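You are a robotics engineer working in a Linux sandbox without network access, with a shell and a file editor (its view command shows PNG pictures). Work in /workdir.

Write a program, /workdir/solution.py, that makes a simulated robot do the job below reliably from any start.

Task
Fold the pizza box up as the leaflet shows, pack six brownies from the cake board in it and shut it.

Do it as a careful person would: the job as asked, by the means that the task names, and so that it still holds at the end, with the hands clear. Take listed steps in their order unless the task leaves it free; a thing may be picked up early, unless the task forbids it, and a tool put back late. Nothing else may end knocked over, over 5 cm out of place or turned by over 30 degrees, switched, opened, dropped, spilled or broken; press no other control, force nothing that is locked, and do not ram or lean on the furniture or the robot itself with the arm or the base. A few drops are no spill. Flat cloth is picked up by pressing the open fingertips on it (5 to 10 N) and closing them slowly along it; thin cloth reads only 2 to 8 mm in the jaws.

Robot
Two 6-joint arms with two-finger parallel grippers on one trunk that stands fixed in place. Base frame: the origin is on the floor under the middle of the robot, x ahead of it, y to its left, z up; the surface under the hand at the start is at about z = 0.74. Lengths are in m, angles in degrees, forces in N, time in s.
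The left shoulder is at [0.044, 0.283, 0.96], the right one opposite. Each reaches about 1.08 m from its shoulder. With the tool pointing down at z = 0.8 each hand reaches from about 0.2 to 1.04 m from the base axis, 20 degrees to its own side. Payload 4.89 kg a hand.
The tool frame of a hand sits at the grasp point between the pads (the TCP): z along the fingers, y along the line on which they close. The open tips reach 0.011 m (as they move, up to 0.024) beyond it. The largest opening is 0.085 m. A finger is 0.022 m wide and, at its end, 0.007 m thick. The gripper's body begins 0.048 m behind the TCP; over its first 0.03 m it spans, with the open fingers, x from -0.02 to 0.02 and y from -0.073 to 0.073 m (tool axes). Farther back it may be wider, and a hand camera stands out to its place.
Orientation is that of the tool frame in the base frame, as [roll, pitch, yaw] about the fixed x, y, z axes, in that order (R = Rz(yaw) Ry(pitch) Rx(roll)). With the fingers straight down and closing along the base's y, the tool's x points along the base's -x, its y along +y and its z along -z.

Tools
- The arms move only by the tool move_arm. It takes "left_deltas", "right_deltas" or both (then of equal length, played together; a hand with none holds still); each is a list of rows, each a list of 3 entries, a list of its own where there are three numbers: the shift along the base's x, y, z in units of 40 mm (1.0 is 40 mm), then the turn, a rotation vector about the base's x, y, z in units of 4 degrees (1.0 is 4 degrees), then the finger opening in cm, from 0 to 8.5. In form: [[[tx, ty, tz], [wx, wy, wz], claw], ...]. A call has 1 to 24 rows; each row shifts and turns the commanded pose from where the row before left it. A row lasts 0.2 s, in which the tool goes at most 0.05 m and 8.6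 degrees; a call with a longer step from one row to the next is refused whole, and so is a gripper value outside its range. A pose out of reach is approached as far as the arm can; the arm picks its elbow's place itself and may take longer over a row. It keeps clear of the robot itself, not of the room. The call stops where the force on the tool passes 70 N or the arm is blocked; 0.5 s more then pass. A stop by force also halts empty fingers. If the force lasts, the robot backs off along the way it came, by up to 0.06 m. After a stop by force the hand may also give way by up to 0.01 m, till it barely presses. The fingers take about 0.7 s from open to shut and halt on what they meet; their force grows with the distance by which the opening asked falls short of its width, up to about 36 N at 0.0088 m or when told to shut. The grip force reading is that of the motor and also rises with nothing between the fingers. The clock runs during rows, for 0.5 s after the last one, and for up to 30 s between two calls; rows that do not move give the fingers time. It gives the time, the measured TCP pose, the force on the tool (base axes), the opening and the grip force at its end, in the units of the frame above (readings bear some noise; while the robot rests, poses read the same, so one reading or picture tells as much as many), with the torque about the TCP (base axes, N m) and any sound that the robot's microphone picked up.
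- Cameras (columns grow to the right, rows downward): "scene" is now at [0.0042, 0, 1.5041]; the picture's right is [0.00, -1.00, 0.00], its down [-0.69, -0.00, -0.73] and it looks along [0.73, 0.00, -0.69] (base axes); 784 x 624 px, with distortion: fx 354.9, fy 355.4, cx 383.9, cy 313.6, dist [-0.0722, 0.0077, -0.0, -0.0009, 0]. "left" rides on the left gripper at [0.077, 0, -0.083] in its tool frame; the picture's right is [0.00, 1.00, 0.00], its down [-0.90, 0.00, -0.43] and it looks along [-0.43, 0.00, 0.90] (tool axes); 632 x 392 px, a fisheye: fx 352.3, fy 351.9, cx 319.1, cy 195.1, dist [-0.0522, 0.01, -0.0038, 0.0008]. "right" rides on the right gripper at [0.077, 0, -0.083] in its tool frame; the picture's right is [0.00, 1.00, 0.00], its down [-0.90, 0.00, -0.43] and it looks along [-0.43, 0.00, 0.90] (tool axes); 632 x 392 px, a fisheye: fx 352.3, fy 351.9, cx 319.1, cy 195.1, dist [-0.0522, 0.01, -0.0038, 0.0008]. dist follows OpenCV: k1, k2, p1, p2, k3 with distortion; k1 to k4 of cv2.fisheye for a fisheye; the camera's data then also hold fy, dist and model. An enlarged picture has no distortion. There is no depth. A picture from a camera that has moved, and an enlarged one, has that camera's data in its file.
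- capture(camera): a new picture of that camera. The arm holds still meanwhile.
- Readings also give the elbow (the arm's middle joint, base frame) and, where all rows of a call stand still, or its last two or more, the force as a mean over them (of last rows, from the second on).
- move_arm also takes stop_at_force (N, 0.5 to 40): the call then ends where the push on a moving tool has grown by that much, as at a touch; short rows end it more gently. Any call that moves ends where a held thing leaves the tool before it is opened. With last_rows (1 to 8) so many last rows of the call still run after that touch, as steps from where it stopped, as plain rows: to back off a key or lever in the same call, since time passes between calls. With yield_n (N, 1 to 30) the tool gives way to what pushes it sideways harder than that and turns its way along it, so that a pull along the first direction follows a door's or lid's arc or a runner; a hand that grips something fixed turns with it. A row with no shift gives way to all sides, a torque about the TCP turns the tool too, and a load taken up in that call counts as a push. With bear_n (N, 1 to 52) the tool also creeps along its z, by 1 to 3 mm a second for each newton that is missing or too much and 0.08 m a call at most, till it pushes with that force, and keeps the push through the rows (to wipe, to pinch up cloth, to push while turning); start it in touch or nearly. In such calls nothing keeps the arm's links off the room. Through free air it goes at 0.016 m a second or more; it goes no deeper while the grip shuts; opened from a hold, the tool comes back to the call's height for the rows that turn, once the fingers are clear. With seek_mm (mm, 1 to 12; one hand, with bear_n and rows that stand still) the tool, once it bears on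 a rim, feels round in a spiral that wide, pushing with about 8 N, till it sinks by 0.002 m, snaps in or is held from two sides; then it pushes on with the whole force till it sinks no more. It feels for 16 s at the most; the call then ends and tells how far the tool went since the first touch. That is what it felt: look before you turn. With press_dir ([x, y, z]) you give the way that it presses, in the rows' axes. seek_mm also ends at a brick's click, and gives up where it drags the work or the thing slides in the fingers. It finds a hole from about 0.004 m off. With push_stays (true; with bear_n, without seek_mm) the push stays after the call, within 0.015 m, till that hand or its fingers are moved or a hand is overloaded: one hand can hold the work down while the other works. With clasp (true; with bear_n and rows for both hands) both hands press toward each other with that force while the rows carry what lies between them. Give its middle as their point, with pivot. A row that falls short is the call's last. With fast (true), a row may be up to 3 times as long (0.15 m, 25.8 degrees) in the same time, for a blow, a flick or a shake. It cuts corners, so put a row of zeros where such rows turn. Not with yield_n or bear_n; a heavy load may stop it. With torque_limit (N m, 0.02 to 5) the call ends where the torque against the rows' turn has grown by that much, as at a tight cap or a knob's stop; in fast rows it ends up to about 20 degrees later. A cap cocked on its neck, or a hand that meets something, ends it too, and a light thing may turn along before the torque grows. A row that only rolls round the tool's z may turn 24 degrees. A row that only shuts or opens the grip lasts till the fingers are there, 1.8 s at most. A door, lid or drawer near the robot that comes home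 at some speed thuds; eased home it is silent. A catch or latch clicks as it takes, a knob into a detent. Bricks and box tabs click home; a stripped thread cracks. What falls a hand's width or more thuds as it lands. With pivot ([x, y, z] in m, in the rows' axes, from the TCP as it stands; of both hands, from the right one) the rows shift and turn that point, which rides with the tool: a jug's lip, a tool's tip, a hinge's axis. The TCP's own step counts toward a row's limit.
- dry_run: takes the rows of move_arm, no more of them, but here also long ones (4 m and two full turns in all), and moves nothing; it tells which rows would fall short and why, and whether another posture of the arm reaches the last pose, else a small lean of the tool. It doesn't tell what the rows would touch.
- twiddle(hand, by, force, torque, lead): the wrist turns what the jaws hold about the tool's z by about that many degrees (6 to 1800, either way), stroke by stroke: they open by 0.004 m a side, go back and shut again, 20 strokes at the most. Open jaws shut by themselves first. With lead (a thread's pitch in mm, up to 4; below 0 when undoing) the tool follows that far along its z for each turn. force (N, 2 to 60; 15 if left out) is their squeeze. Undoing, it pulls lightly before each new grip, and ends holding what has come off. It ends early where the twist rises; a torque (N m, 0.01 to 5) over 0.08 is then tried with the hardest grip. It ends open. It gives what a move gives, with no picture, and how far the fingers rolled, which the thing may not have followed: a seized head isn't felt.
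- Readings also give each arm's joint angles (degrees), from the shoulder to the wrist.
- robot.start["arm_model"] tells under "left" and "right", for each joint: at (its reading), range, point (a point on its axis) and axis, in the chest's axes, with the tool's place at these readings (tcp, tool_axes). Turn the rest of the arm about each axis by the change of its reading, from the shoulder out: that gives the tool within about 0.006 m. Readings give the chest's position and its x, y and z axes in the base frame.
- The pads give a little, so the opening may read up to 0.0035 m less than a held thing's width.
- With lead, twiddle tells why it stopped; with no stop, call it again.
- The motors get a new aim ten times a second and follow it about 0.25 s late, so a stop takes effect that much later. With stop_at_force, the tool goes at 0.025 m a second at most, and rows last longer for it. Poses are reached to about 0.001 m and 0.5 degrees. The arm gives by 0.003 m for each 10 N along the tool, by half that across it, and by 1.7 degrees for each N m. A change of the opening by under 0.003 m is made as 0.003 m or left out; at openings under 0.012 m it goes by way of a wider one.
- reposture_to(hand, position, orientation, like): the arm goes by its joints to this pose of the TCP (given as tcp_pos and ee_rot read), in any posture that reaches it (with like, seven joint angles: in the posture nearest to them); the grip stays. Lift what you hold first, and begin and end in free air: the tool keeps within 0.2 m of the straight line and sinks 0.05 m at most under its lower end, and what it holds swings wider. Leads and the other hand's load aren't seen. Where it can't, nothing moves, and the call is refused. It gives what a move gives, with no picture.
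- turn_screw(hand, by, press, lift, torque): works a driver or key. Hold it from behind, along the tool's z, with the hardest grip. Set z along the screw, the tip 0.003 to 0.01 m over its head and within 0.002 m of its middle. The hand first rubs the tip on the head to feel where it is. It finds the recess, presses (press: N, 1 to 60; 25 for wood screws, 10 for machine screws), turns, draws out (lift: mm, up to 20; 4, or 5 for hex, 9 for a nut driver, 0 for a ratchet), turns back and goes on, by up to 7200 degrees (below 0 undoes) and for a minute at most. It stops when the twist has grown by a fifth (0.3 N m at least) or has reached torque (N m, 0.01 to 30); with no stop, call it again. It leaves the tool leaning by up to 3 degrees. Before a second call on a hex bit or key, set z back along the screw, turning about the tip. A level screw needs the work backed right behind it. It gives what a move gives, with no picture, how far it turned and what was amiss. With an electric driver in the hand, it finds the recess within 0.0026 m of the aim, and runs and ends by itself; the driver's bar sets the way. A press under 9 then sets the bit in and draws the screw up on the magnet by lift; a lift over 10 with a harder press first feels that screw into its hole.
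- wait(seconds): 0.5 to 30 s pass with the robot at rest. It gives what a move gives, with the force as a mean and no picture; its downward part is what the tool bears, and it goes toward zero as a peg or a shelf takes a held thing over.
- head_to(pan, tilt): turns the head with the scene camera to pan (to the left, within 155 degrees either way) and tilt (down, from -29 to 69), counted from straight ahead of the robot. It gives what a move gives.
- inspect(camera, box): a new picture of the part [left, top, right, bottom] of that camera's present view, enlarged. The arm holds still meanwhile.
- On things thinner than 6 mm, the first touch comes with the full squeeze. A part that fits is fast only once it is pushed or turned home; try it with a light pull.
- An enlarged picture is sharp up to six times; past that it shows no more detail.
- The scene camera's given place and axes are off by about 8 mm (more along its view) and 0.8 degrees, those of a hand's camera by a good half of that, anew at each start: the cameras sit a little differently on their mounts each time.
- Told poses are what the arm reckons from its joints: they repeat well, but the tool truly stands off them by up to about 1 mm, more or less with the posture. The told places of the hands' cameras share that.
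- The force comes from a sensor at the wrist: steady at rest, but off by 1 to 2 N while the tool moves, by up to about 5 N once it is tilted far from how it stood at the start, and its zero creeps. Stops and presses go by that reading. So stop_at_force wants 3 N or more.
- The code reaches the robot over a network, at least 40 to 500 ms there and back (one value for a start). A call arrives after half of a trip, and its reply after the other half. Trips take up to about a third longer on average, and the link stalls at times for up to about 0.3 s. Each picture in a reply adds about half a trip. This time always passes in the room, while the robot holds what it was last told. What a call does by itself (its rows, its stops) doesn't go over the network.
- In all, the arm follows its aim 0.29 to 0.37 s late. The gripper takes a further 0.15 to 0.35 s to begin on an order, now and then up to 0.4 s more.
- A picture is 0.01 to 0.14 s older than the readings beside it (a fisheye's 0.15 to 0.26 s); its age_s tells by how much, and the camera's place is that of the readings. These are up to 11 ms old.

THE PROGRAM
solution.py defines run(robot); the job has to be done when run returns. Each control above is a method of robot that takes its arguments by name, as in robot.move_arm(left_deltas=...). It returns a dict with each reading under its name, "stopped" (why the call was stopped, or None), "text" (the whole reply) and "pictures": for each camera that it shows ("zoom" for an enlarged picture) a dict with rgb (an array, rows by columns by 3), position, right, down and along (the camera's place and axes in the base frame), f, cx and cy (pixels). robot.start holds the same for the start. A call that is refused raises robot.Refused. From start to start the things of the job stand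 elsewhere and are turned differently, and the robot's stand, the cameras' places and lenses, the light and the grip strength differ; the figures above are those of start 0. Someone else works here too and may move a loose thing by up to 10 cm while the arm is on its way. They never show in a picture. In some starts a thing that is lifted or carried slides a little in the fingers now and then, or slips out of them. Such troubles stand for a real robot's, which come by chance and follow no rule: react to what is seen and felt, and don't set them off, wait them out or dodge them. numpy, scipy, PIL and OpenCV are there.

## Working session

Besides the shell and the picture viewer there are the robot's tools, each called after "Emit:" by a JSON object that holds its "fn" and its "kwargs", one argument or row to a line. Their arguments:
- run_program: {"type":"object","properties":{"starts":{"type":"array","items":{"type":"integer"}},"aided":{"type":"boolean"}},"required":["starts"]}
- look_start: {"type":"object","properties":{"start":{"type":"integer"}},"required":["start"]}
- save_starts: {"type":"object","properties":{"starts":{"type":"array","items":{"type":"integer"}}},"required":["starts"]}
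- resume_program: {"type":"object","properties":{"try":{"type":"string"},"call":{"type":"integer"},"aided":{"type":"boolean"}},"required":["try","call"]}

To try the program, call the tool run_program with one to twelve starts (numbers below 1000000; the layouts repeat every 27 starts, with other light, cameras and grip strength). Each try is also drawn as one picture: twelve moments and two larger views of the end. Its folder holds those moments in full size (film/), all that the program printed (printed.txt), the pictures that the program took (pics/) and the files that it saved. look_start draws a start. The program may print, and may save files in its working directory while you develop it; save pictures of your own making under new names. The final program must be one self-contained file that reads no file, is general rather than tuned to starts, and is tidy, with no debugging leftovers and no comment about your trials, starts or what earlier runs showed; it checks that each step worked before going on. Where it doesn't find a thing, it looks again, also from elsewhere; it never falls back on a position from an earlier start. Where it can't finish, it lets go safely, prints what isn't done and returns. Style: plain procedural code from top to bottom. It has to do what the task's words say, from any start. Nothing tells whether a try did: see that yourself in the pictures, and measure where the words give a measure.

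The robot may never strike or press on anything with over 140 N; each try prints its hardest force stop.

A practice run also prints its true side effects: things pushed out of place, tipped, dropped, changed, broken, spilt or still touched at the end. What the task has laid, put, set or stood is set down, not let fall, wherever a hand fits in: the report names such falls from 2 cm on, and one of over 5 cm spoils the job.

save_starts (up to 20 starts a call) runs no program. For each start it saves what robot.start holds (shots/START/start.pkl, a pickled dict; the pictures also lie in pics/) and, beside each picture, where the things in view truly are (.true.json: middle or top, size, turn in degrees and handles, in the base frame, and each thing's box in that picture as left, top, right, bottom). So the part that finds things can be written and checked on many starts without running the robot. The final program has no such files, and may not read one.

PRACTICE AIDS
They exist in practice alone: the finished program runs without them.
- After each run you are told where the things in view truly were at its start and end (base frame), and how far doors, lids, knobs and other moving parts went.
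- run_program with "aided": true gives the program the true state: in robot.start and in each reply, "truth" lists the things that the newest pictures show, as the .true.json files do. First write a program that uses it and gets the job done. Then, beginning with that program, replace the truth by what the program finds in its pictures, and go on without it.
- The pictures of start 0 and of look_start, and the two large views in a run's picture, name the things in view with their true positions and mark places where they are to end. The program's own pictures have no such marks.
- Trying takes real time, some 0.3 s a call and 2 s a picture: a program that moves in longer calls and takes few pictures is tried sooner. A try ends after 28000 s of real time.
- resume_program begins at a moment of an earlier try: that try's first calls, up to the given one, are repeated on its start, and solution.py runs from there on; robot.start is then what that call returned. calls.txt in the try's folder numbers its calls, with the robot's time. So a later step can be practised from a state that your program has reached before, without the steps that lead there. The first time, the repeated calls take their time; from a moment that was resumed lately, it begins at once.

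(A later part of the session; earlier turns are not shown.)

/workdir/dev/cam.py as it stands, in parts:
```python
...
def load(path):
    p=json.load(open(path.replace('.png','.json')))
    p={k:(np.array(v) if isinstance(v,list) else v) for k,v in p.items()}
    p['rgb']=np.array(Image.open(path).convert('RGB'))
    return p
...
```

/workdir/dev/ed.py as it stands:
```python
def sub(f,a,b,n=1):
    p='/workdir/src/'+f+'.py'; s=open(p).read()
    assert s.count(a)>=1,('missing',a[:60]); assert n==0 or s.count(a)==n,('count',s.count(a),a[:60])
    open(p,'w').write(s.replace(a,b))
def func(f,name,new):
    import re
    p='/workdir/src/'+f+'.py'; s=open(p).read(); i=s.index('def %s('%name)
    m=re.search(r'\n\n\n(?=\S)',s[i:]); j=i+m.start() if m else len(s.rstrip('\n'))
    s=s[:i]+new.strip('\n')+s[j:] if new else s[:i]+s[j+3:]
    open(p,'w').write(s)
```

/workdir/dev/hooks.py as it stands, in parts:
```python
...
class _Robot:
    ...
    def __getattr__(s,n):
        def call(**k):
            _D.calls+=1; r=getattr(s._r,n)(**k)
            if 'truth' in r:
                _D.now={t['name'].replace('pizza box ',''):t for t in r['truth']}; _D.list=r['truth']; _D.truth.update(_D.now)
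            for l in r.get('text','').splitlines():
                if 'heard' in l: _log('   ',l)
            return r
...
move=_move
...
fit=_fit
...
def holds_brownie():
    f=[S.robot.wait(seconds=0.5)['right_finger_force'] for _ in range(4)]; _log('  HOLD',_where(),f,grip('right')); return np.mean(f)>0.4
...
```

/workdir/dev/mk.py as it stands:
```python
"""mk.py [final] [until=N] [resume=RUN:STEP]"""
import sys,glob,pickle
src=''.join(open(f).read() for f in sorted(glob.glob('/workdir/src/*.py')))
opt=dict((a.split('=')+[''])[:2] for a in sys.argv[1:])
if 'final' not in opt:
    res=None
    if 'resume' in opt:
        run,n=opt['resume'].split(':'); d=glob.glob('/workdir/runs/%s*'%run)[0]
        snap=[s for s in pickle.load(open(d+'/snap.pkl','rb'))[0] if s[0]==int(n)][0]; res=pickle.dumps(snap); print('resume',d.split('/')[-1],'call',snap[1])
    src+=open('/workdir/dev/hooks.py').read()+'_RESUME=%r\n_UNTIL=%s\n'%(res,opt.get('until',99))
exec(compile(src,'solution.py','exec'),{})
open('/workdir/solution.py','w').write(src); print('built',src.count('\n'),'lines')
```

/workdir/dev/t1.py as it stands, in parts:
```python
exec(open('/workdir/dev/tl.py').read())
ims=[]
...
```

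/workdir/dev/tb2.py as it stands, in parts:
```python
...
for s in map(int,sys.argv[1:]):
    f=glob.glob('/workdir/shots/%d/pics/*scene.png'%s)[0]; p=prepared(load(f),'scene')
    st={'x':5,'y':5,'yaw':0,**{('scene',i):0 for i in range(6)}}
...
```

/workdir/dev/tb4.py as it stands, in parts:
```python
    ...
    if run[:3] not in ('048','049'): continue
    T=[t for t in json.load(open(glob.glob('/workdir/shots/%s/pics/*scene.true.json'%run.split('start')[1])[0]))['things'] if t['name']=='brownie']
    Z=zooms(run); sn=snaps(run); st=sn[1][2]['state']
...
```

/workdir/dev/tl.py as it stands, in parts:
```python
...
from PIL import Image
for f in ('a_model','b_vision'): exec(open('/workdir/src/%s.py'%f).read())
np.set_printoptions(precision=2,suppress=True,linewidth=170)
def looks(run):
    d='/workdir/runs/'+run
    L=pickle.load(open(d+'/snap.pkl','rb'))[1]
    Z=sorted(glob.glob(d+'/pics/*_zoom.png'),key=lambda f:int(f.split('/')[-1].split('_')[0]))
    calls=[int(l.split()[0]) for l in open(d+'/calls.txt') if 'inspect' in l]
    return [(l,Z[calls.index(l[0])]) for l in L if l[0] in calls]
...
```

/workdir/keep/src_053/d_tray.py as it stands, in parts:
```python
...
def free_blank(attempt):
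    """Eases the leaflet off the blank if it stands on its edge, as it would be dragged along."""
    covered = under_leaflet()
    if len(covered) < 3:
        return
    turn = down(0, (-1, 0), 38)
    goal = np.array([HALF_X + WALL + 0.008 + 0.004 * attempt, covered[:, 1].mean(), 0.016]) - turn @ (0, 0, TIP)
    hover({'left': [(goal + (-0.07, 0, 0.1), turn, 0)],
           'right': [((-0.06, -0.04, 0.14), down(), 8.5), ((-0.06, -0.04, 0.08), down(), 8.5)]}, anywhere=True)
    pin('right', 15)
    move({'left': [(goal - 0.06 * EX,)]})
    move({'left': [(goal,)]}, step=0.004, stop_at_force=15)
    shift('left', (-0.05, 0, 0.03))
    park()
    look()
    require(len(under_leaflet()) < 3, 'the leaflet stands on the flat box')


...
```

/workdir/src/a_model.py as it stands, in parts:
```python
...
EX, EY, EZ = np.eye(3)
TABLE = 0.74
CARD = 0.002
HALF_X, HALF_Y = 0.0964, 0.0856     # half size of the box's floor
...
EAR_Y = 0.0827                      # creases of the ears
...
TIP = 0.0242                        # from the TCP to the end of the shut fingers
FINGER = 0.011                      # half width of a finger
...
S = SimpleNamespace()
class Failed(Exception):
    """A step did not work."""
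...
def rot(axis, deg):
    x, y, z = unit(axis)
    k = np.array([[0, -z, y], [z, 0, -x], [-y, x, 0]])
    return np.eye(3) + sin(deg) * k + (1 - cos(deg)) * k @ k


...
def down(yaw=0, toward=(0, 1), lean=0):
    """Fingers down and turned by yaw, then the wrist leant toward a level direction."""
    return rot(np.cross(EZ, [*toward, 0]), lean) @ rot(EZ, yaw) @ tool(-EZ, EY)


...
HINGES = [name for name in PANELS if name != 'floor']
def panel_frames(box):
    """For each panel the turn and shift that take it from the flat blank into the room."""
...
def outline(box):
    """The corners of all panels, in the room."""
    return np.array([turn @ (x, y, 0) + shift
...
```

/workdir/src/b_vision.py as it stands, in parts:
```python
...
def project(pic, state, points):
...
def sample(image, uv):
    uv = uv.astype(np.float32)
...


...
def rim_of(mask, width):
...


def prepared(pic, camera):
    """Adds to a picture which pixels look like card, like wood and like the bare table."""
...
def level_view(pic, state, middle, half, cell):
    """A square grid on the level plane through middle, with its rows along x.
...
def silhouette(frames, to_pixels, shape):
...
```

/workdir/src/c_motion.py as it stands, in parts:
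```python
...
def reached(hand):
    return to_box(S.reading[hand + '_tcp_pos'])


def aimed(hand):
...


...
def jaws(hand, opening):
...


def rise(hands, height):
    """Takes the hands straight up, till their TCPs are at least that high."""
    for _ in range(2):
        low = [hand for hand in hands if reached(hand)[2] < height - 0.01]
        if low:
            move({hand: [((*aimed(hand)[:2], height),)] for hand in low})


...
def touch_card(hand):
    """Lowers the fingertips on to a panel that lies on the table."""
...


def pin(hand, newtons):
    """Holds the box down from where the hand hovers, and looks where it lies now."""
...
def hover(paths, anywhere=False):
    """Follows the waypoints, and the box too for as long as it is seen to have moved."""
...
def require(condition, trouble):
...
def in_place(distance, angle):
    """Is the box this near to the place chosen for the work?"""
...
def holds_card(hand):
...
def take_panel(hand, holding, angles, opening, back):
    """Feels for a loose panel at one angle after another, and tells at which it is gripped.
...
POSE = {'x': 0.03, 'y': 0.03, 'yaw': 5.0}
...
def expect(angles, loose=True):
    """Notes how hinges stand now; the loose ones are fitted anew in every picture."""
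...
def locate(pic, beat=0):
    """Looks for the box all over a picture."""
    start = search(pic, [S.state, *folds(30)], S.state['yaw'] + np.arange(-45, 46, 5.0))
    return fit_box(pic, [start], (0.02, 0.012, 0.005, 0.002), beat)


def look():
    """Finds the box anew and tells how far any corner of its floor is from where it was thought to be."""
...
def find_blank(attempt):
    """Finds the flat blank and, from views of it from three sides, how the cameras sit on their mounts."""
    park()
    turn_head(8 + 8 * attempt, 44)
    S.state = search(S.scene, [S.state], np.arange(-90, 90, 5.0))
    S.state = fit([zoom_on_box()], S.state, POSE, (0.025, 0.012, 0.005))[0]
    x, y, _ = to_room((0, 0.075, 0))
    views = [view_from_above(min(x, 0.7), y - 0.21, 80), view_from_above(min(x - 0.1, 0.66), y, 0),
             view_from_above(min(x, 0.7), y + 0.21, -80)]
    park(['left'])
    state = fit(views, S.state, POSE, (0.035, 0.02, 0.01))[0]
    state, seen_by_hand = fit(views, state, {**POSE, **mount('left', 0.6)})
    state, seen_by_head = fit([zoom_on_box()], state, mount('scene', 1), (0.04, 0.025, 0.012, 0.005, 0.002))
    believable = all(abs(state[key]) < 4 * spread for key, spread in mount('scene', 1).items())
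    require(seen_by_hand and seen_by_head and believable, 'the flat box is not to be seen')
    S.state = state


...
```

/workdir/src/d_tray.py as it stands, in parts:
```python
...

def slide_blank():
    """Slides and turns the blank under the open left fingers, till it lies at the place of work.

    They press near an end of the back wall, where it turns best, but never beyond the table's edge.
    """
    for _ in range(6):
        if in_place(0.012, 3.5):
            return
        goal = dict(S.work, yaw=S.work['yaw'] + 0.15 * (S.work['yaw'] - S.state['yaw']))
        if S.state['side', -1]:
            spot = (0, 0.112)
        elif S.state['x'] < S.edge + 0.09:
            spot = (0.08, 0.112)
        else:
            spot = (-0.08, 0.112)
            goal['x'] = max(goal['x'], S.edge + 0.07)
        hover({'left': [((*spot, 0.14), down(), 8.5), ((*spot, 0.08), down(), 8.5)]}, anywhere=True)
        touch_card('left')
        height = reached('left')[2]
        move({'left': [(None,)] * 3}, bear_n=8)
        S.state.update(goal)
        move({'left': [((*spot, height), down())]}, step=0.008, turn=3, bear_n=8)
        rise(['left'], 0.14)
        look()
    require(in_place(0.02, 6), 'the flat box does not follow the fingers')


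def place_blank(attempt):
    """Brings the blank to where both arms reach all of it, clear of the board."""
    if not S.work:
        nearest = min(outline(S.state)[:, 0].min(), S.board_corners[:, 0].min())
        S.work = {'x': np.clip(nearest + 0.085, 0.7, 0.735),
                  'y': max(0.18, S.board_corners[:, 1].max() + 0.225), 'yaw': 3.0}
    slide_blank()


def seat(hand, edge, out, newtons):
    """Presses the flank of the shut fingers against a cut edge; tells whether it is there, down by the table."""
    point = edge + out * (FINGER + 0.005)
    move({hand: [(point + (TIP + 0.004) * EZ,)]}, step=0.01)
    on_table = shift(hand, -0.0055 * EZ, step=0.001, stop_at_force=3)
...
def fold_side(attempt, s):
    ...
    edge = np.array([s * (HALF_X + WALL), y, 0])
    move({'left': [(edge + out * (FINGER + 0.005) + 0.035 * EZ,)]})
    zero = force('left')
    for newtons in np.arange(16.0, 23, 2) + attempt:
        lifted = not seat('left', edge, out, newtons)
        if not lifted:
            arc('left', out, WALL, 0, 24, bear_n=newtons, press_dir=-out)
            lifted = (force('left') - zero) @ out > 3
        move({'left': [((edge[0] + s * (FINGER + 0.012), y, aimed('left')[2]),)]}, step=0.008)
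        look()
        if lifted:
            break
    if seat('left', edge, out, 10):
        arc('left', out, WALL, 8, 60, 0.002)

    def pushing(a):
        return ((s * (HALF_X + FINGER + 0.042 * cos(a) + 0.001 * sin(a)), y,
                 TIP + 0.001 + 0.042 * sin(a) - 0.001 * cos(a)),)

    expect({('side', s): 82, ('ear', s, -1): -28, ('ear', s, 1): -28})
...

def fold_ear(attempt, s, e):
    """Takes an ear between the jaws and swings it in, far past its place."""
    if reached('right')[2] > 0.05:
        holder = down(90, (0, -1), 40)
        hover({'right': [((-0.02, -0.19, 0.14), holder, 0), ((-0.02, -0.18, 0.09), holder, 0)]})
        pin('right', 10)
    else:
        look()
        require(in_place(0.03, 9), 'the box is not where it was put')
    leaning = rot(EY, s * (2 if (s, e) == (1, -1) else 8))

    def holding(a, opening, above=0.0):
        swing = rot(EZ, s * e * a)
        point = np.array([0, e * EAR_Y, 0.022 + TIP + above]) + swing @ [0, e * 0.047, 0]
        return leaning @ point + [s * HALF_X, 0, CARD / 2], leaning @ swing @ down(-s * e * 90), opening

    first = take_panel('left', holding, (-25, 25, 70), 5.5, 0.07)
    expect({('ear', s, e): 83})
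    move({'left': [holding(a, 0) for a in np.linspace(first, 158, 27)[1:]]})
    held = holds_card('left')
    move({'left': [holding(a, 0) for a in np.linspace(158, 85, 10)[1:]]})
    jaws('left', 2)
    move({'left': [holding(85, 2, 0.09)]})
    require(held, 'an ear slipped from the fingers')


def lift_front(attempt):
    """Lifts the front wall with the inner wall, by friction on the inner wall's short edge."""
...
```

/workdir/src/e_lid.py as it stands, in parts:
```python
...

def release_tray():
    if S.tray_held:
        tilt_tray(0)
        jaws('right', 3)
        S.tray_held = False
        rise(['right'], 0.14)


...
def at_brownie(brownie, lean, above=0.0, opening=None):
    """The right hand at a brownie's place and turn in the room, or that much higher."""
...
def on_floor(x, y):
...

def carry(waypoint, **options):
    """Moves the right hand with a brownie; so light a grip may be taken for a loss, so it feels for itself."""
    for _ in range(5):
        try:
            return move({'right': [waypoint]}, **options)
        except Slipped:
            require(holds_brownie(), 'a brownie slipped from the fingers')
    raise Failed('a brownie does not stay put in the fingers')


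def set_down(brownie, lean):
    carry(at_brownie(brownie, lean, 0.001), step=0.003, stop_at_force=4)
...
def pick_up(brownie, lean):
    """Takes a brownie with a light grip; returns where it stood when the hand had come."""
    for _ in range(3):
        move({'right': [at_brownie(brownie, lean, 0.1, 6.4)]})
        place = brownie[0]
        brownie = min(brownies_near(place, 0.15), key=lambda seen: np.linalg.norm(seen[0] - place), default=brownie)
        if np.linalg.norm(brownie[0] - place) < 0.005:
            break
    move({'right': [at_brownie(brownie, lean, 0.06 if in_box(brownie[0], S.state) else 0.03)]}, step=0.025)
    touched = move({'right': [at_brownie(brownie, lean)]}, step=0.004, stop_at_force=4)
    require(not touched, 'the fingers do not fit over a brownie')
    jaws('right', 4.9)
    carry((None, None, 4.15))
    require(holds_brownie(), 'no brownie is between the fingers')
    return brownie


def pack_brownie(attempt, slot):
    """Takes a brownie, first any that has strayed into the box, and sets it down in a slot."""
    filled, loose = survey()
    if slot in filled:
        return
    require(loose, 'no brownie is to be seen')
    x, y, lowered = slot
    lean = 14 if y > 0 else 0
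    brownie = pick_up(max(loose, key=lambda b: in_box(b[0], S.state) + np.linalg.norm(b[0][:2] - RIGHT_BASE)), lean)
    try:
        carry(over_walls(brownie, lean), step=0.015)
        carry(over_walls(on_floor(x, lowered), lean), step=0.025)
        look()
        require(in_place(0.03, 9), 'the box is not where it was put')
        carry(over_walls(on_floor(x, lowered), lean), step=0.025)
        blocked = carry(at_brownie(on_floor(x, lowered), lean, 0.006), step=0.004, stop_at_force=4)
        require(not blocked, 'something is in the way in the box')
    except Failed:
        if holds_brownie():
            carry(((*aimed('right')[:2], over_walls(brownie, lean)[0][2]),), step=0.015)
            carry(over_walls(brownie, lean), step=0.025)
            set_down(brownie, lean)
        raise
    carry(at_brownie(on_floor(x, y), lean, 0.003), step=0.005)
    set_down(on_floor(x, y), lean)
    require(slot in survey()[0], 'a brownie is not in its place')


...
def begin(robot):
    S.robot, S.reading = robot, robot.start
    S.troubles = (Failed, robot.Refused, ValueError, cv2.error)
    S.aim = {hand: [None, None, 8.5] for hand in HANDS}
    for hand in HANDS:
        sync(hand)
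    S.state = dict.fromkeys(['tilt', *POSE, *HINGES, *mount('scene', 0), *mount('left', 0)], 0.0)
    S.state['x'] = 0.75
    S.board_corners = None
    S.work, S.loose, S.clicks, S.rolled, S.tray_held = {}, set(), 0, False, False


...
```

```bash
cd /workdir && python3 - <<'E'
exec(open('/workdir/dev/ed.py').read())
sub('d_tray',"""        move({'left': [((edge[0] + s * (FINGER + 0.012), y, aimed('left')[2]),)]}, step=0.008)
        look()
""","""        move({'left': [((edge[0] + s * (FINGER + 0.012), y, aimed('left')[2]),)]}, step=0.008)
        expect({('side', s): 7 if lifted else 2}, False)
        look()
""")
func('d_tray','fold_ear','''
def fold_ear(attempt, s, e):
    """Takes an ear between the jaws, lifts it over the edge of the flat wall and swings it far past its place."""
    if reached('right')[2] > 0.05:
        holder = down(90, (0, -1), 40)
        hover({'right': [((-0.02, -0.19, 0.14), holder, 0), ((-0.02, -0.18, 0.09), holder, 0)]})
        pin('right', 12)
    leaning = rot(EY, s * (6 if (s, e) == (1, -1) else 8))

    def holding(a, opening, above=0.0):
        swing = rot(EZ, s * e * a)
        point = np.array([0, e * EAR_Y, 0.022 + TIP + above]) + swing @ [0, e * 0.047, 0]
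        return leaning @ point + [s * HALF_X, 0, CARD / 2], leaning @ swing @ down(-s * e * 90), opening

    first = take_panel('left', holding, (-25, 25, 70), 5.5, 0.07)
    lift = 0.003 + 0.0015 * attempt
    move({'left': [holding(a, 0, lift) for a in np.linspace(first, first + 37, 7)]})
    require(holds_card('left'), 'an ear catches on the wall beside it')
    expect({('ear', s, e): 83})
    move({'left': [holding(a, 0, lift * np.clip((70 - a) / 50, 0, 1)) for a in np.linspace(first + 37, 158, 22)[1:]]})
    held = holds_card('left')
    move({'left': [holding(a, 0) for a in np.linspace(158, 85, 10)[1:]]})
    jaws('left', 2)
    move({'left': [holding(85, 2, 0.09)]})
    require(held, 'an ear slipped from the fingers')
    require(look() < 0.025 and in_place(0.03, 9), 'the box turned with an ear')
''')
func('d_tray','slide_blank','''
def slide_blank():
    """Slides and turns the flat blank under the open left fingers, till it lies at the place of work.

    They press near an end of the back wall, where it turns best, but never beyond the table's edge.
    """
    for _ in range(6):
        if in_place(0.012, 3.5):
            return
        goal = dict(S.work, yaw=S.work['yaw'] + 0.15 * (S.work['yaw'] - S.state['yaw']))
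        spot = (0.08, 0.112)
        if S.state['x'] > S.edge + 0.09:
            spot = (-0.08, 0.112)
            goal['x'] = max(goal['x'], S.edge + 0.07)
        hover({'left': [((*spot, 0.14), down(), 8.5), ((*spot, 0.08), down(), 8.5)]}, anywhere=True)
        touch_card('left')
        height = reached('left')[2]
        move({'left': [(None,)] * 3}, bear_n=8)
        S.state.update(goal)
        with suppress(Slipped):
            move({'left': [((*spot, height), down())]}, step=0.008, turn=3, bear_n=8)
        rise(['left'], 0.14)
        look()
    require(in_place(0.02, 6), 'the flat box does not follow the fingers')


def slide_by_side():
    """Takes the half-folded box by its near side and slides it to the place of work."""
    leaning = rot(EY, -8)

    def holding(_, opening, above=0.0):
        return leaning @ [0, 0, 0.03 + TIP + above] + [-HALF_X, 0, CARD / 2], leaning @ down(90), opening

    hover({'left': [holding(0, 5, 0.12), holding(0, 5, 0.07)]}, anywhere=True)
    take_panel('left', holding, [0], 5, 0.07)
    S.state.update(S.work)
    move({'left': [holding(0, 0)]}, step=0.012, turn=3)
    jaws('left', 3)
    move({'left': [holding(0, 3, 0.12)]})
    look()
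''')
sub('e_lid',"""        release_tray()
    else:
        slide_blank()""","""        release_tray()
    elif S.state['side', -1] > 45:
        slide_by_side()
    else:
        slide_blank()""")
func('b_vision','search','''
def search(pic, states, yaws, reach):
    """Of these ways to be folded and turned, the one that explains the picture best, at its best place within reach."""
    origin = np.array([states[0]['x'], states[0]['y'], TABLE])
    margin, cell = 100, 0.004
    grid, uv, to_cells = level_view(pic, states[0], origin, reach + margin * cell, cell)
    card, bare = (sample(pic[key], uv) for key in ('card', 'bare'))
    corner = to_cells(origin[None]) - margin
    best = (-np.inf, None)
    for state, yaw in product(states, yaws):
        mask = silhouette(panel_frames({**state, 'yaw': yaw}), lambda p: to_cells(p) - corner, (2 * margin + 1,) * 2)
        inside, around = (np.float32(part / part.sum()) for part in (mask, rim_of(mask, 4)))
        scores = cv2.matchTemplate(card - 2 * bare, inside, cv2.TM_CCORR)
        _, score, _, (j, i) = cv2.minMaxLoc(scores + cv2.matchTemplate(bare, around, cv2.TM_CCORR))
        if score > best[0]:
            x, y, _ = grid[margin + i, margin + j]
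            best = (score, {**state, 'x': x, 'y': y, 'yaw': yaw})
    return best[1]
''')
sub('c_motion',"S.state['yaw'] + np.arange(-45, 46, 5.0))","S.state['yaw'] + np.arange(-60, 61, 5.0), 0.18)")
sub('c_motion',"S.state = search(S.scene, [S.state], np.arange(-90, 90, 5.0))","S.state = search(S.scene, [dict(S.state, x=0.7, y=0.15)], np.arange(-90, 90, 5.0), 0.3 + 0.1 * attempt)")
sub('e_lid',"    S.state['x'] = 0.75\n","")
sub('c_motion',"""        if low:
            move({hand: [((*aimed(hand)[:2], height),)] for hand in low})""","""        with suppress(Slipped):
            if low:
                move({hand: [((*aimed(hand)[:2], height),)] for hand in low})""")
sub('c_motion',"""    for _ in range(2):
        low =""","""    for _ in range(3):
        low =""")
func('e_lid','carry','''
def carry(waypoint, **options):
    """Moves the right hand with a brownie. So light a grip gives false alarms, so it goes on if it can."""
    for _ in range(5):
        try:
            if not move({'right': [waypoint]}, **options) or np.linalg.norm(reached('right') - waypoint[0]) < 0.0025:
                return
        except Slipped:
            require(holds_brownie(), 'a brownie slipped from the fingers')
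    raise Failed("something is in a brownie's way")
''')
sub('e_lid',"""        blocked = carry(at_brownie(on_floor(x, lowered), lean, 0.006), step=0.004, stop_at_force=4)
        require(not blocked, 'something is in the way in the box')
""","""        carry(at_brownie(on_floor(x, lowered), lean, 0.006), step=0.004, stop_at_force=4)
""")
E
cat > dev/t4.py <<'E'
exec(open('/workdir/dev/tl.py').read())
import time
st=dict.fromkeys(['tilt','x','y','yaw',*HINGES,*[(c,i) for c in ('scene','left') for i in range(6)]],0.0)
for n in range(27):
    f=glob.glob('/workdir/shots/%d/pics/*scene.png'%n)[0]; T=json.load(open(f.replace('.png','.true.json')))
    T=T if isinstance(T,list) else T['things']; b=[t for t in T if t['name']=='pizza box'][0]
    t=time.time(); r=search(prepared(load(f),'scene'),[dict(st,x=.7,y=.15)],np.arange(-90,90,5.),.3)
    print('%d:(%.0f %.0f %.0f)'%(n,(r['x']-b['centre'][0])*1000,(r['y']-b['centre'][1])*1000,r['yaw']-b['yaw']),end=' ')
print(time.time()-t)
E
python3 dev/t4.py; python3 dev/mk.py resume=058_start43:9 until=10
```

```text
0:(-9 17 3) 1:(-14 0 0) 2:(-1 4 -2) 3:(-2 -8 2) 4:(0 19 -2) 5:(18 11 -1) 6:(-6 11 0) 7:(19 12 -1) 8:(9 11 3) 9:(3 -2 3) 10:(-6 -4 1) 11:(23 -7 1) 12:(9 18 3) 13:(23 -5 2) 14:(0 5 1) 15:(17 10 -1) 16:(-10 23 -1) 17:(4 0 1) 18:(-1 0 1) 19:(-5 -5 0) 20:(-7 6 0) 21:(1 -10 1) 22:(-7 -16 1) 23:(22 -10 0) 24:(5 14 1) 25:(14 -10 1) 26:(49 1 0) 0.37036919593811035
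resume 058_start43 call 142
built 1547 lines
```

```bash
cd /workdir && cat > dev/t5.py <<'E'
exec(open('/workdir/dev/tl.py').read())
import os
for run in sorted(os.listdir('/workdir/runs')):
    if run[:3] not in ('052','053','055','056'): continue
    sn,L=pickle.load(open('/workdir/runs/%s/snap.pkl'%run,'rb')); true=sn[1][2]['state']
    F=sorted(glob.glob('/workdir/runs/%s/pics/*_left.png'%run)); F=[f for f in F if not f.endswith('000_left.png')][:3]
    views=[prepared(load(f),'left') for f in F]; first=L[0][4][0]
    out=[]
    for off in ((0,0),(.05,0),(-.05,.03)):
        st=dict(first,x=first['x']+off[0],y=first['y']+off[1])
        r=search(views[1],[st],st['yaw']+np.arange(-6,7,3.),.12)
        out.append('(%.0f %.0f %.0f)'%((r['x']-true['x'])*1000,(r['y']-true['y'])*1000,r['yaw']-true['yaw']))
    print(run[9:],'scene(%.0f %.0f)'%((first['x']-true['x'])*1000,(first['y']-true['y'])*1000),*out,end=' | ')
E
python3 dev/t5.py
```

```text
11 scene(16 -12) (4 4 -1) (2 4 -1) (2 6 -1) | 2 scene(1 6) (-3 -2 -0) (-1 -2 -0) (-1 -4 -0) | 5 scene(14 9) (-6 -3 -0) (-4 -3 -0) (-4 -5 -0) | 12 scene(-1 12) (-1 -4 0) (1 -4 0) (1 -6 0) | 13 scene(16 -3) (4 -3 0) (6 -3 0) (6 -5 0) | 15 scene(12 5) (4 -3 -1) (2 -3 -1) (2 -1 -1) | 4 scene(-0 15) (8 -5 0) (10 -5 0) (10 -3 0) | 7 scene(15 8) (-1 -4 -0) (1 0 -0) (1 -2 -0) | 9 scene(-1 -4) (3 4 1) (5 4 1) (5 2 1) | 1 scene(-14 -2) (-2 2 0) (-0 2 0) (-0 4 0) | 14 scene(-3 0) (1 -8 -0) (-1 -8 -0) (-1 -10 -0) | 16 scene(-10 19) (-2 -1 -0) (0 -1 -0) (0 1 -0) | 17 scene(1 -3) (-7 1 0) (-5 1 0) (-9 -1 0) | 18 scene(-3 1) (1 -3 1) (3 -3 1) (3 -1 1) | 19 scene(-4 -6) (0 -2 0) (2 -2 0) (2 -4 0) | 3 scene(-5 -7) (-1 5 -0) (1 5 -0) (1 3 -0) | 8 scene(1 11) (-3 -1 0) (-1 -1 0) (-1 1 0) | 43 scene(-3 -13) (5 7 -0) (3 7 -0) (3 5 -0) | 47 scene(10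 18) (2 -2 1) (-0 -2 1) (-0 0 1) | 48 scene(6 -25) (-2 -5 -0) (-4 -5 -0) (-4 -3 -0) | 49 scene(5 6) (5 2 0) (3 -2 0) (3 -0 0) | 50 scene(7 12) (3 -4 -0) (1 -4 -0) (1 -2 -0) | 51 scene(-2 -0) (-6 -4 0) (-4 -4 0) (-4 -2 0) | 52 scene(17 11) (5 -1 0) (3 -1 0) (3 -3 0) | 53 scene(-13 -6) (3 -2 0) (1 -2 0) (1 0 0) | 
```

Emit:
{"fn": "resume_program", "kwargs": {
  "try": "058_start43",
  "call": 142,
  "aided": true
}}

```text
start 43: the program ran to its end; ended at 275 s after 12 calls; force stops 0; side effects: bake box inner is still touched; picture: runs/060_start43/film.png
truly, at the start (base frame, m): pizza box middle [0.794, 0.219, 0.741], turned -14.0 degrees; brownie middle [0.806, -0.036, 0.76], turned -98.0 degrees; pizza box inside top [0.795, 0.22, 0.742], turned -14.0 degrees; brownie middle [0.795, -0.114, 0.76], turned -98.0 degrees; brownie middle [0.885, -0.047, 0.76], turned -94.0 degrees; brownie middle [0.716, -0.103, 0.76], turned -99.0 degrees; brownie middle [0.875, -0.124, 0.76], turned -98.0 degrees; brownie middle [0.727, -0.026, 0.76], turned -94.0 degrees; pizza box left front ear middle [0.649, 0.138, 0.741], turned to -0.0 degrees (shut 90.0, open 0.0); pizza box left side middle [0.675, 0.247, 0.741], turned to -0.0 degrees (shut 90.0, open 0.0); folded teal t-shirt middle [0.835, -0.3, 0.771], turned -89.0 degrees; pizza box left back ear middle [0.701, 0.355, 0.741], turned to 0.0 degrees (shut 90.0, open 0.0); folded teal t-shirt middle [0.845, -0.296, 0.75], turned -91.0 degrees; cake board middle [0.801, -0.075, 0.745], turned -98.0 degrees; pizza box front wall middle [0.768, 0.11, 0.741], turned to -0.0 degrees (shut 90.0, open 0.0); pizza box wall top middle [0.761, 0.081, 0.741], turned to -0.0 degrees (shut 90.0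, open 0.0)
truly, at the end (base frame, m): pizza box middle [0.728, 0.242, 0.741], turned 1.0 degrees; brownie middle [0.806, -0.036, 0.76], turned -98.0 degrees; pizza box inside top [0.728, 0.243, 0.743], turned 1.0 degrees; brownie middle [0.795, -0.114, 0.76], turned -98.0 degrees; brownie middle [0.716, -0.103, 0.76], turned -99.0 degrees; brownie middle [0.727, -0.026, 0.76], turned -94.0 degrees; pizza box inner wall middle [0.73, 0.072, 0.741], turned to 0.1 degrees (shut 90.0, open 0.0); pizza box wall top middle [0.729, 0.101, 0.741], turned to -0.1 degrees (shut 90.0, open 0.0); pizza box front wall middle [0.729, 0.13, 0.741], turned to -0.1 degrees (shut 90.0, open 0.0); pizza box right front ear middle [0.802, 0.154, 0.773], turned to 78.2 degrees (shut 90.0, open 0.0); pizza box left front ear middle [0.657, 0.153, 0.771], turned to 80.1 degrees (shut 90.0, open 0.0); pizza box right side middle [0.829, 0.243, 0.767], turned to 78.0 degrees (shut 90.0, open 0.0); cake board middle [0.801, -0.075, 0.745], turned -98.0 degrees; pizza box left side middle [0.628, 0.241, 0.767], turned to 82.2 degrees (shut 90.0, open 0.0); pizza box right back ear middle [0.801, 0.33, 0.773], turned to 81.4 degrees (shut 90.0, open 0.0); pizza box left back ear middle [0.655, 0.328, 0.771], turned to 81.9 degrees (shut 90.0, open 0.0)
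truly, parts that move: pizza box left front ear turns from 90 (shut) to 0 (open) degrees: -0 at the start, -0 to 80.2 on the way, 80.1 at the end; pizza box left side turns from 90 (shut) to 0 (open) degrees: -0 at the start, -0 to 82.2 on the way, 82.2 at the end; pizza box left back ear turns from 90 (shut) to 0 (open) degrees: 0 at the start, 0 to 81.9 on the way, 81.9 at the end; pizza box front wall turns from 90 (shut) to 0 (open) degrees: -0 at the start, -0.3 to 1.4 on the way, -0.1 at the end; pizza box wall top turns from 90 (shut) to 0 (open) degrees: -0 at the start, -0.1 to 0.7 on the way, -0.1 at the end; pizza box inner wall turns from 90 (shut) to 0 (open) degrees: 0.1 at the start, 0.1 to 0.8 on the way, 0.1 at the end; pizza box right front ear turns from 90 (shut) to 0 (open) degrees: -9.6 at the start, -21.6 to 151.5 on the way, 78.2 at the end; pizza box right side turns from 90 (shut) to 0 (open) degrees: 77.8 at the start, 77.8 to 86.3 on the way, 78 at the end
The box is folded, packed with six brownies and shut.
```

```bash
cd /workdir && sed -E 's/ +/ /g; s/\[ /[/g; s/fold_ear://' runs/060_start43/log.txt | sed -E 's/ l\[[^]]*\]//' | cut -c1-150 | tail -12; python3 - <<'E'
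exec(open('/workdir/dev/ed.py').read())
sub('c_motion',"""    state = fit(views, S.state, POSE, (0.035, 0.02, 0.01))[0]
""","""    state = search(views[1], [S.state], S.state['yaw'] + np.arange(-6, 7, 3.0), 0.12)
    state = fit(views, state, POSE, (0.025, 0.015, 0.01))[0]
""")
sub('c_motion',"(0.04, 0.025, 0.012, 0.005, 0.002))","(0.06, 0.04, 0.025, 0.012, 0.005, 0.002))")
sub('d_tray',"pin('right', 12)","pin('right', 15)")
E
cat > dev/t6.py <<'E'
exec(open('/workdir/dev/tl.py').read())
import os
def mount(camera, size): return {(camera, i): size * (0.008 if i < 3 else 0.8) for i in range(6)}
# scene calibration from a start that is off by a large amount
for run in ('056_start43','056_start48','055_start16','053_start13','052_start11','056_start52'):
    l,f=[x for x in looks(run) if ('scene',0) in x[0][2]][0]; pic=prepared(load(f),'scene'); good=l[4][0]; out=[]
    for d in (0,1.2,-1.2):
      for R in ((0.04,0.025,0.012,0.005,0.002),(0.06,0.04,0.025,0.012,0.005,0.002)):
        st=dict(l[1]); st['scene',3]+=d
        r,q=fit([pic],st,l[2],R); P=outline(good); out.append('%d/%.1f'%(q,np.abs(project(pic,r,P)-project(pic,good,P)).max()))
    print(run,out)
E
python3 dev/t6.py
```

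```text
 m 146 881/take_panel F[0. 0.1 0.3] w54.9 (r z26.7 F[-1.1 -0.9 10.2]) lbe=82 lfe=80 ls=82 rbe=81 rfe=-10 rs=78 box(-8.3 1.8 2.1)
 m 147 881/take_panel F[0. 0.1 0.5] w54.9 (r z26.7 F[-0.5 -0.8 9.9]) lbe=82 lfe=80 ls=82 rbe=81 rfe=-10 rs=78 box(-8.3 1.8 2.1)
 m 148 881/take_panel F[1.2 0.9 1.4] w2.4 (r z26.7 F[-0.6 -0.6 9.7]) lbe=82 lfe=80 ls=82 rbe=81 rfe=-22 rs=83 box(-8.3 1.8 2.1 tilt1)
 m 149 883 F[-4.3 -3. -0.7] w2.8 OFF5 (r z26.9 F[3.2 0.8 8.8]) bw=-2 lfe=80 ls=82 rbe=81 rfe=13 rs=83 box(-5.3 1.6 2.1 tilt1)
 m 150 886 F[6.1 4.3 0.6] w3.2 (r z26.8 F[0. -2.8 9.8]) lfe=80 ls=82 rbe=81 rfe=152 rs=86 box(13.6 -0.7 -3.9)
 m 151 888 F[-1. -3.9 4.6] w2.8 OFF6 (r z27.0 F[1.1 -0.8 10.6]) lbe=82 lfe=80 ls=82 rbe=81 rfe=84 rs=85 box(12.6 0.3 -2.9)
 m 152 889/jaws F[0.4 0.6 0.4] w19.9 (r z27.1 F[1.3 -1.6 9.5]) lfe=80 ls=82 rbe=81 rfe=78 rs=78 box(12.6 0.3 -2.9)
 m 153 890 F[0. 0.7 0.2] w19.9 (r z27.1 F[1.4 -1.6 9.4]) lbe=82 lfe=80 ls=82 rbe=81 rfe=78 rs=78 box(12.6 0.3 -2.9)
 LOOK 154 892/look ok box(-0.9 -0.0 0.5) q122 | true lbe=82 lfe=80 ls=82 rbe=81 rfe=78 rs=78
STEP 9 fold_ear (1, -1) call 154 t275 (0.729 0.242 0.5) box(-0.9 -0.0 0.5) lbe=82 lfe=80 ls=82 rbe=81 rfe=78 rs=78
END lbe=82 lfe=80 ls=82 rbe=81 rfe=78 rs=78 [([75, -279, 20], 0), ([63, -357, 20], 0), ([-16, -345, 20], 0), ([-4, -268, 20], 0)]
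056_start43 ['350/0.0', '350/0.0', '351/0.2', '351/0.2', '349/0.2', '349/0.1']
056_start48 ['373/0.0', '373/0.0', '371/0.1', '373/0.1', '373/0.2', '371/0.2']
055_start16 ['352/0.0', '352/0.0', '355/0.1', '354/0.1', '352/0.1', '352/0.1']
053_start13 ['375/0.0', '374/0.0', '374/0.2', '374/0.2', '374/0.2', '373/0.1']
052_start11 ['373/0.0', '373/0.0', '372/0.3', '372/0.3', '373/0.2', '373/0.2']
056_start52 ['366/0.0', '367/0.0', '368/0.2', '368/0.1', '367/0.3', '367/0.3']
```

```bash
cd /workdir && python3 - <<'E'
exec(open('/workdir/dev/ed.py').read())
sub('c_motion',"(0.06, 0.04, 0.025, 0.012, 0.005, 0.002))","(0.04, 0.025, 0.012, 0.005, 0.002))")
E
ls runs/053_start15/pics | tr '\n' ' '; python3 - <<'E'
import json,glob
T=json.load(open(glob.glob('/workdir/shots/15/pics/*scene.true.json')[0])); T=T if isinstance(T,list) else T['things']
for t in T:
    if 'brownie' not in t['name']: print(t['name'],t.get('centre'),t.get('size'),t.get('yaw'),t.get('now'),t.get('tilt'))
from PIL import Image
import numpy as np
F=sorted(glob.glob('/workdir/runs/053_start15/pics/*'))
a=Image.open([f for f in F if f.endswith('zoom.png')][0]).convert('RGB'); L=[f for f in F if f.endswith('_left.png')]
print(a.size,L)
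W=Image.new('RGB',(784+632,784)); W.paste(a,(0,0)); W.paste(Image.open(L[-1]),(784,0)); W.paste(Image.open(L[-2]),(784,392)); W.save('/workdir/o.jpg',quality=92)
E
```

```text
000_left.json 000_left.png 000_right.json 000_right.png 000_scene.json 000_scene.png 004_scene.json 004_scene.png 005_zoom.json 005_zoom.png 009_left.json 009_left.png 012_left.json 012_left.png 016_left.json 016_left.png 018_zoom.json 018_zoom.png 019_zoom.json 019_zoom.png 020_zoom.json 020_zoom.png 022_zoom.json 022_zoom.png 025_zoom.json 025_zoom.png 031_zoom.json 031_zoom.png 041_zoom.json 041_zoom.png 044_zoom.json 044_zoom.png 046_zoom.json 046_zoom.png 052_zoom.json 052_zoom.png 060_zoom.json 060_zoom.png 061_zoom.json 061_zoom.png 063_zoom.json 063_zoom.png 066_zoom.json 066_zoom.png 072_zoom.json 072_zoom.png 082_zoom.json 082_zoom.png 085_zoom.json 085_zoom.png 087_zoom.json 087_zoom.png 093_zoom.json 093_zoom.png 102_zoom.json 102_zoom.png 103_zoom.json 103_zoom.png pizza box [0.767, 0.212, 0.741] [0.192, 0.171, 0.002] -4.0 None 0
pizza box inside None [0.166, 0.136] -4.0 None None
pizza box left side [0.645, 0.221, 0.741] None None 0.4 None
pizza box left back ear [0.653, 0.332, 0.742] None None 0.3 None
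pizza box left front ear [0.637, 0.109, 0.741] None None 0.0 None
pizza box left lid wing [0.671, 0.443, 0.743] None None -0.0 None
pizza box back wall [0.775, 0.324, 0.741] None None -0.0 None
folded teal t-shirt [0.735, -0.3, 0.771] [0.189, 0.229, 0.021] -89.0 None 0
pizza box front wall [0.759, 0.1, 0.741] None None -0.0 None
pizza box wall top [0.756, 0.071, 0.741] None None 0.0 None
(784, 630) ['/workdir/runs/053_start15/pics/000_left.png', '/workdir/runs/053_start15/pics/009_left.png', '/workdir/runs/053_start15/pics/012_left.png', '/workdir/runs/053_start15/pics/016_left.png']
```

View /workdir/o.jpg

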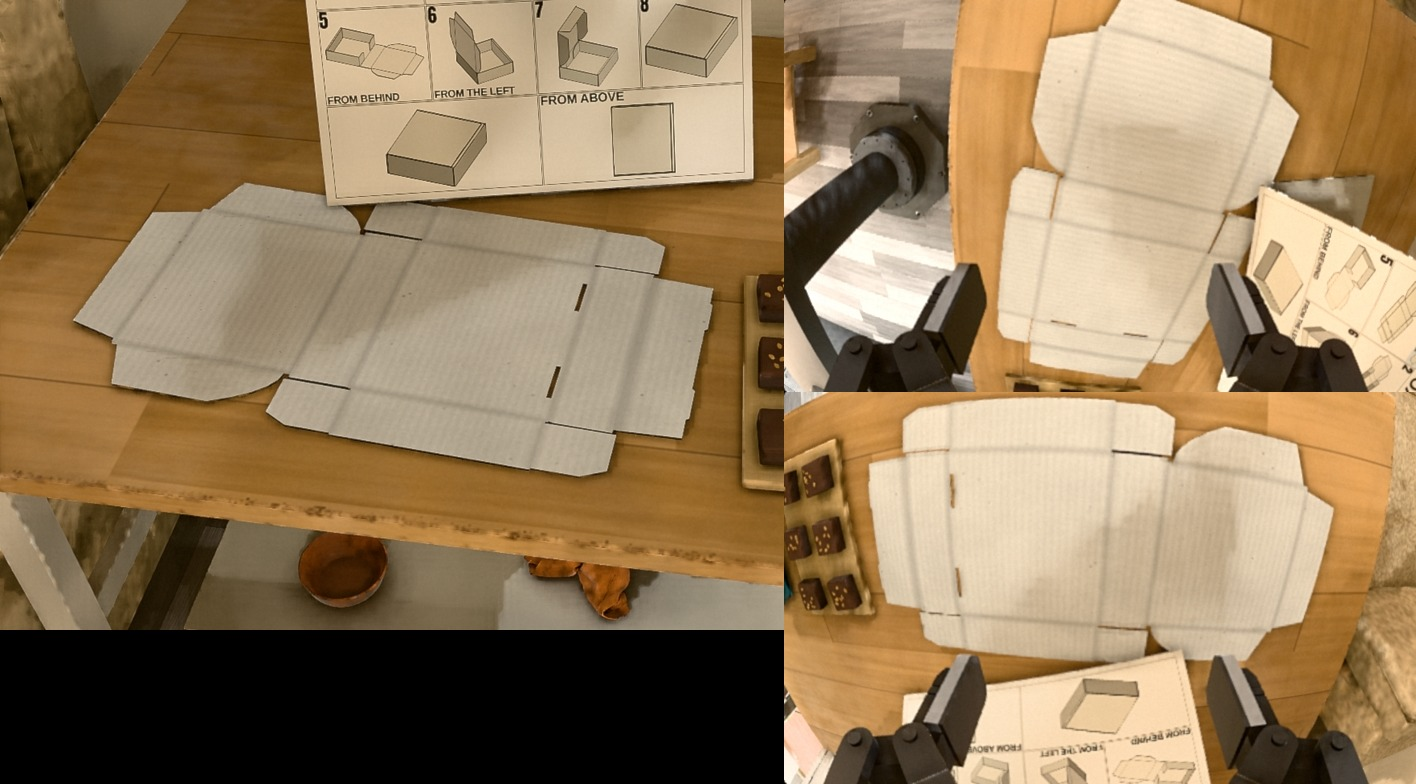

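```bash
cd /workdir && sed -E 's/ +/ /g; s/\[ /[/g; s/free_blank://' runs/054_start15/log.txt | cut -c1-170 | head -24; sed -n 1,30p dev/rect.py | cut -c1-200; cat dev/xp.py | cut -c1-200; ls runs/054_start15/film runs/054_start15/pics | tr '\n' ' ' | cut -c1-900
```

```text
 m 23 726/hover l[82.3 198.2 131.4] F[0.2 0. 0.8] w0.0 r[-59.5 61.1 90.1] F[-1. -1.3 0.9] w0.0 rlw=3 box(0.1 0.1 0.2)
 LOOK 24 726/hover ok box(0.1 0.0 0.1) q256 | true rlw=3
 m 25 726/hover l[82.4 197.9 131.5] F[0.5 0. 1.1] w0.0 r[-59.4 61.1 89.8] F[-0.3 -1.5 0.7] w0.0 rlw=3 box(0.1 0.0 0.1)
 m 26 728/pin r[-59.5 61.1 39.4] F[-0.8 -1.7 0.7] w0.0 rlw=3 box(0.1 0.0 0.1)
 m 27 728/pin r[-59.7 61.1 26.5] F[-0.3 -1. 2.3] w0.0 STOP 10 (right hand): the force on the tool changed by as mu rlw=3 box(0.1 0.0 0.1)
 m 28 728/pin r[-59.8 60.6 24.1] F[-8.5 -9.3 48.1] w0.0 rbe=2 rlw=3 box(0.1 0.0 0.1)
 LOOK 29 728/pin ok box(0.5 0.0 0.4) q252 | true rbe=2 rlw=3
 m 30 729 l[82. 178.2 31.7] F[0.1 -0.4 1.7] w0.0 rbe=2 rlw=3 box(0.5 0.0 0.4)
 m 32 732 l[131.7 172.4 33. ] F[-37.5 -14.1 8.1] w0.0 OFF12 rlw=2 box(10.5 0.8 -3.6)
 m 33 732 l[132. 172.3 33. ] F[-37.1 -14.6 8.6] w0.0 OFF11 rlw=2 box(10.5 0.8 -3.6)
 m 34 732 l[132.3 171.9 33. ] F[-36.4 -14.9 8.2] w0.0 OFF11 rlw=2 box(10.5 0.8 -3.6)
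 m 35 732 l[132.5 171.8 33. ] F[-36.2 -14.9 8.4] w0.0 OFF11 rlw=2 box(11.5 0.9 -3.6)
 m 36 735/shift l[93.2 177.8 61.8] F[1. -0.3 1.2] w0.0 rlw=2 box(10.5 0.8 -3.6)
 m 37 736/park l[93.2 179. 199.8] F[0.5 -0.4 1.3] w0.0 r[-59.7 60.1 165.7] F[-0.5 -1. -0.2] w0.0 OFF34 rlw=2 box(2.6 -1.8 -3.6)
 m 38 736/park r[-59.4 60.4 199.2] F[0.4 -1.1 0.2] w0.0 rlw=2 box(2.6 -0.8 -3.6)
 m 39 736/park l[-240.4 321.6 308.6] F[0.2 0.3 -0.1] w0.0 r[-161.7 -726.4 309.2] F[-0.1 -0. 0. ] w0.0 box(1.4 1.1 -3.6)
 LOOK 40 737/look ok box(0.2 0.4 0.3) q326 | true 
FAIL 2 free_blank () 0 call 41 the leaflet stands on the flat box | box(0.2 0.4 -0.7)
 m 42 clear_hands:1330/park l[-264.1 302.4 309.7] F[0.1 0.4 0. ] w0.0 r[-112.3 -736.4 310. ] F[-0.1 -0. -0.1] w0.0 box(0.2 0.4 -0.7)
 m 44 726/hover l[86.2 253.3 131.7] F[-0. -0.6 1. ] w0.0 r[-59.5 60.9 90.6] F[-1. -1. 0.5] w0.0 rlw=2 box(-2.1 2.1 -0.7)
 LOOK 45 726/hover ok box(-0.2 -0.2 0.2) q245 | true rlw=2
 m 46 726/hover l[86.6 253.2 131.8] F[0.3 -0.9 1.2] w0.0 r[-58.8 60. 89.7] F[-0.4 -1.2 0.3] w0.0 rlw=2 box(-0.2 -0.2 0.2)
 m 47 728/pin r[-58.8 60. 40.5] F[-1. -1. 0.7] w0.0 rlw=2 box(-0.4 0.8 -0.8)
 m 48 728/pin r[-58.5 60.3 26.5] F[-0.5 -0.6 1.9] w0.0 STOP 10 (right hand): the force on the tool changed by as mu rlw=2 box(-1.5 1.6 -0.8)
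import sys,glob; sys.path.insert(0,'/workdir/dev')
from cam import *
tiles=[]
for n in sys.argv[2:]:
    p=load(glob.glob('/workdir/runs/%s/pics/%s_*.png'%(sys.argv[1],n))[0])
    im=ortho(p,(0,0),0,(0.5,1.1),(-0.2,0.6),0.002,0.74).copy()
    for x in (0.6,0.7,0.8,0.9,1.0): im[int((1.1-x)/0.002),::4]=(255,0,0)
    for y in (0,0.2,0.4): im[::4,int((0.6-y)/0.002)]=(0,0,255)
    cv2.putText(im,n,(3,16),0,0.6,(255,255,0),2); tiles.append(im)
Image.fromarray(np.hstack(tiles)).save('/workdir/o.jpg',quality=88)
"""xp.py FILE : builds solution.py from src + hooks + an experiment that defines run()"""
import sys,glob,subprocess
subprocess.run(['python3','/workdir/dev/mk.py']+sys.argv[2:],check=True)
src=open('/workdir/solution.py').read()+'\n'+open(sys.argv[1]).read()
exec(compile(src,'solution.py','exec'),{}); open('/workdir/solution.py','w').write(src); print('xp ok')
runs/054_start15/film: 00_0s.png 01_10s.png 02_25s.png 03_38s.png 04_52s.png 05_72s.png 06_86s.png 07_104s.png 08_119s.png 09_136s.png 10_162s.png 11_177s.png  runs/054_start15/pics: 022_zoom.json 022_zoom.png 025_scene.json 025_scene.png 027_zoom.json 027_zoom.png 030_zoom.json 030_zoom.png 036_zoom.json 036_zoom.png 051_zoom.json 051_zoom.png 052_zoom.json 052_zoom.png 054_zoom.json 054_zoom.png 057_zoom.json 057_zoom.png 063_zoom.json 063_zoom.png 068_zoom.json 068_zoom.png 075_zoom.json 075_zoom.png 076_zoom.json 076_zoom.png 078_zoom.json 078_zoom.png 081_zoom.json 081_zoom.png 087_zoom.json 087_zoom.png 101_zoom.json 101_zoom.png 102_zoom.json 102_zoom.png 104_zoom.json 104_zoom.png 106_zoom.json 106_zoom.png 112_zoom.json 112_zoom.png 126_zoom.json 126_zoom.png 127_zoom.json 127_zoom.png 
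```

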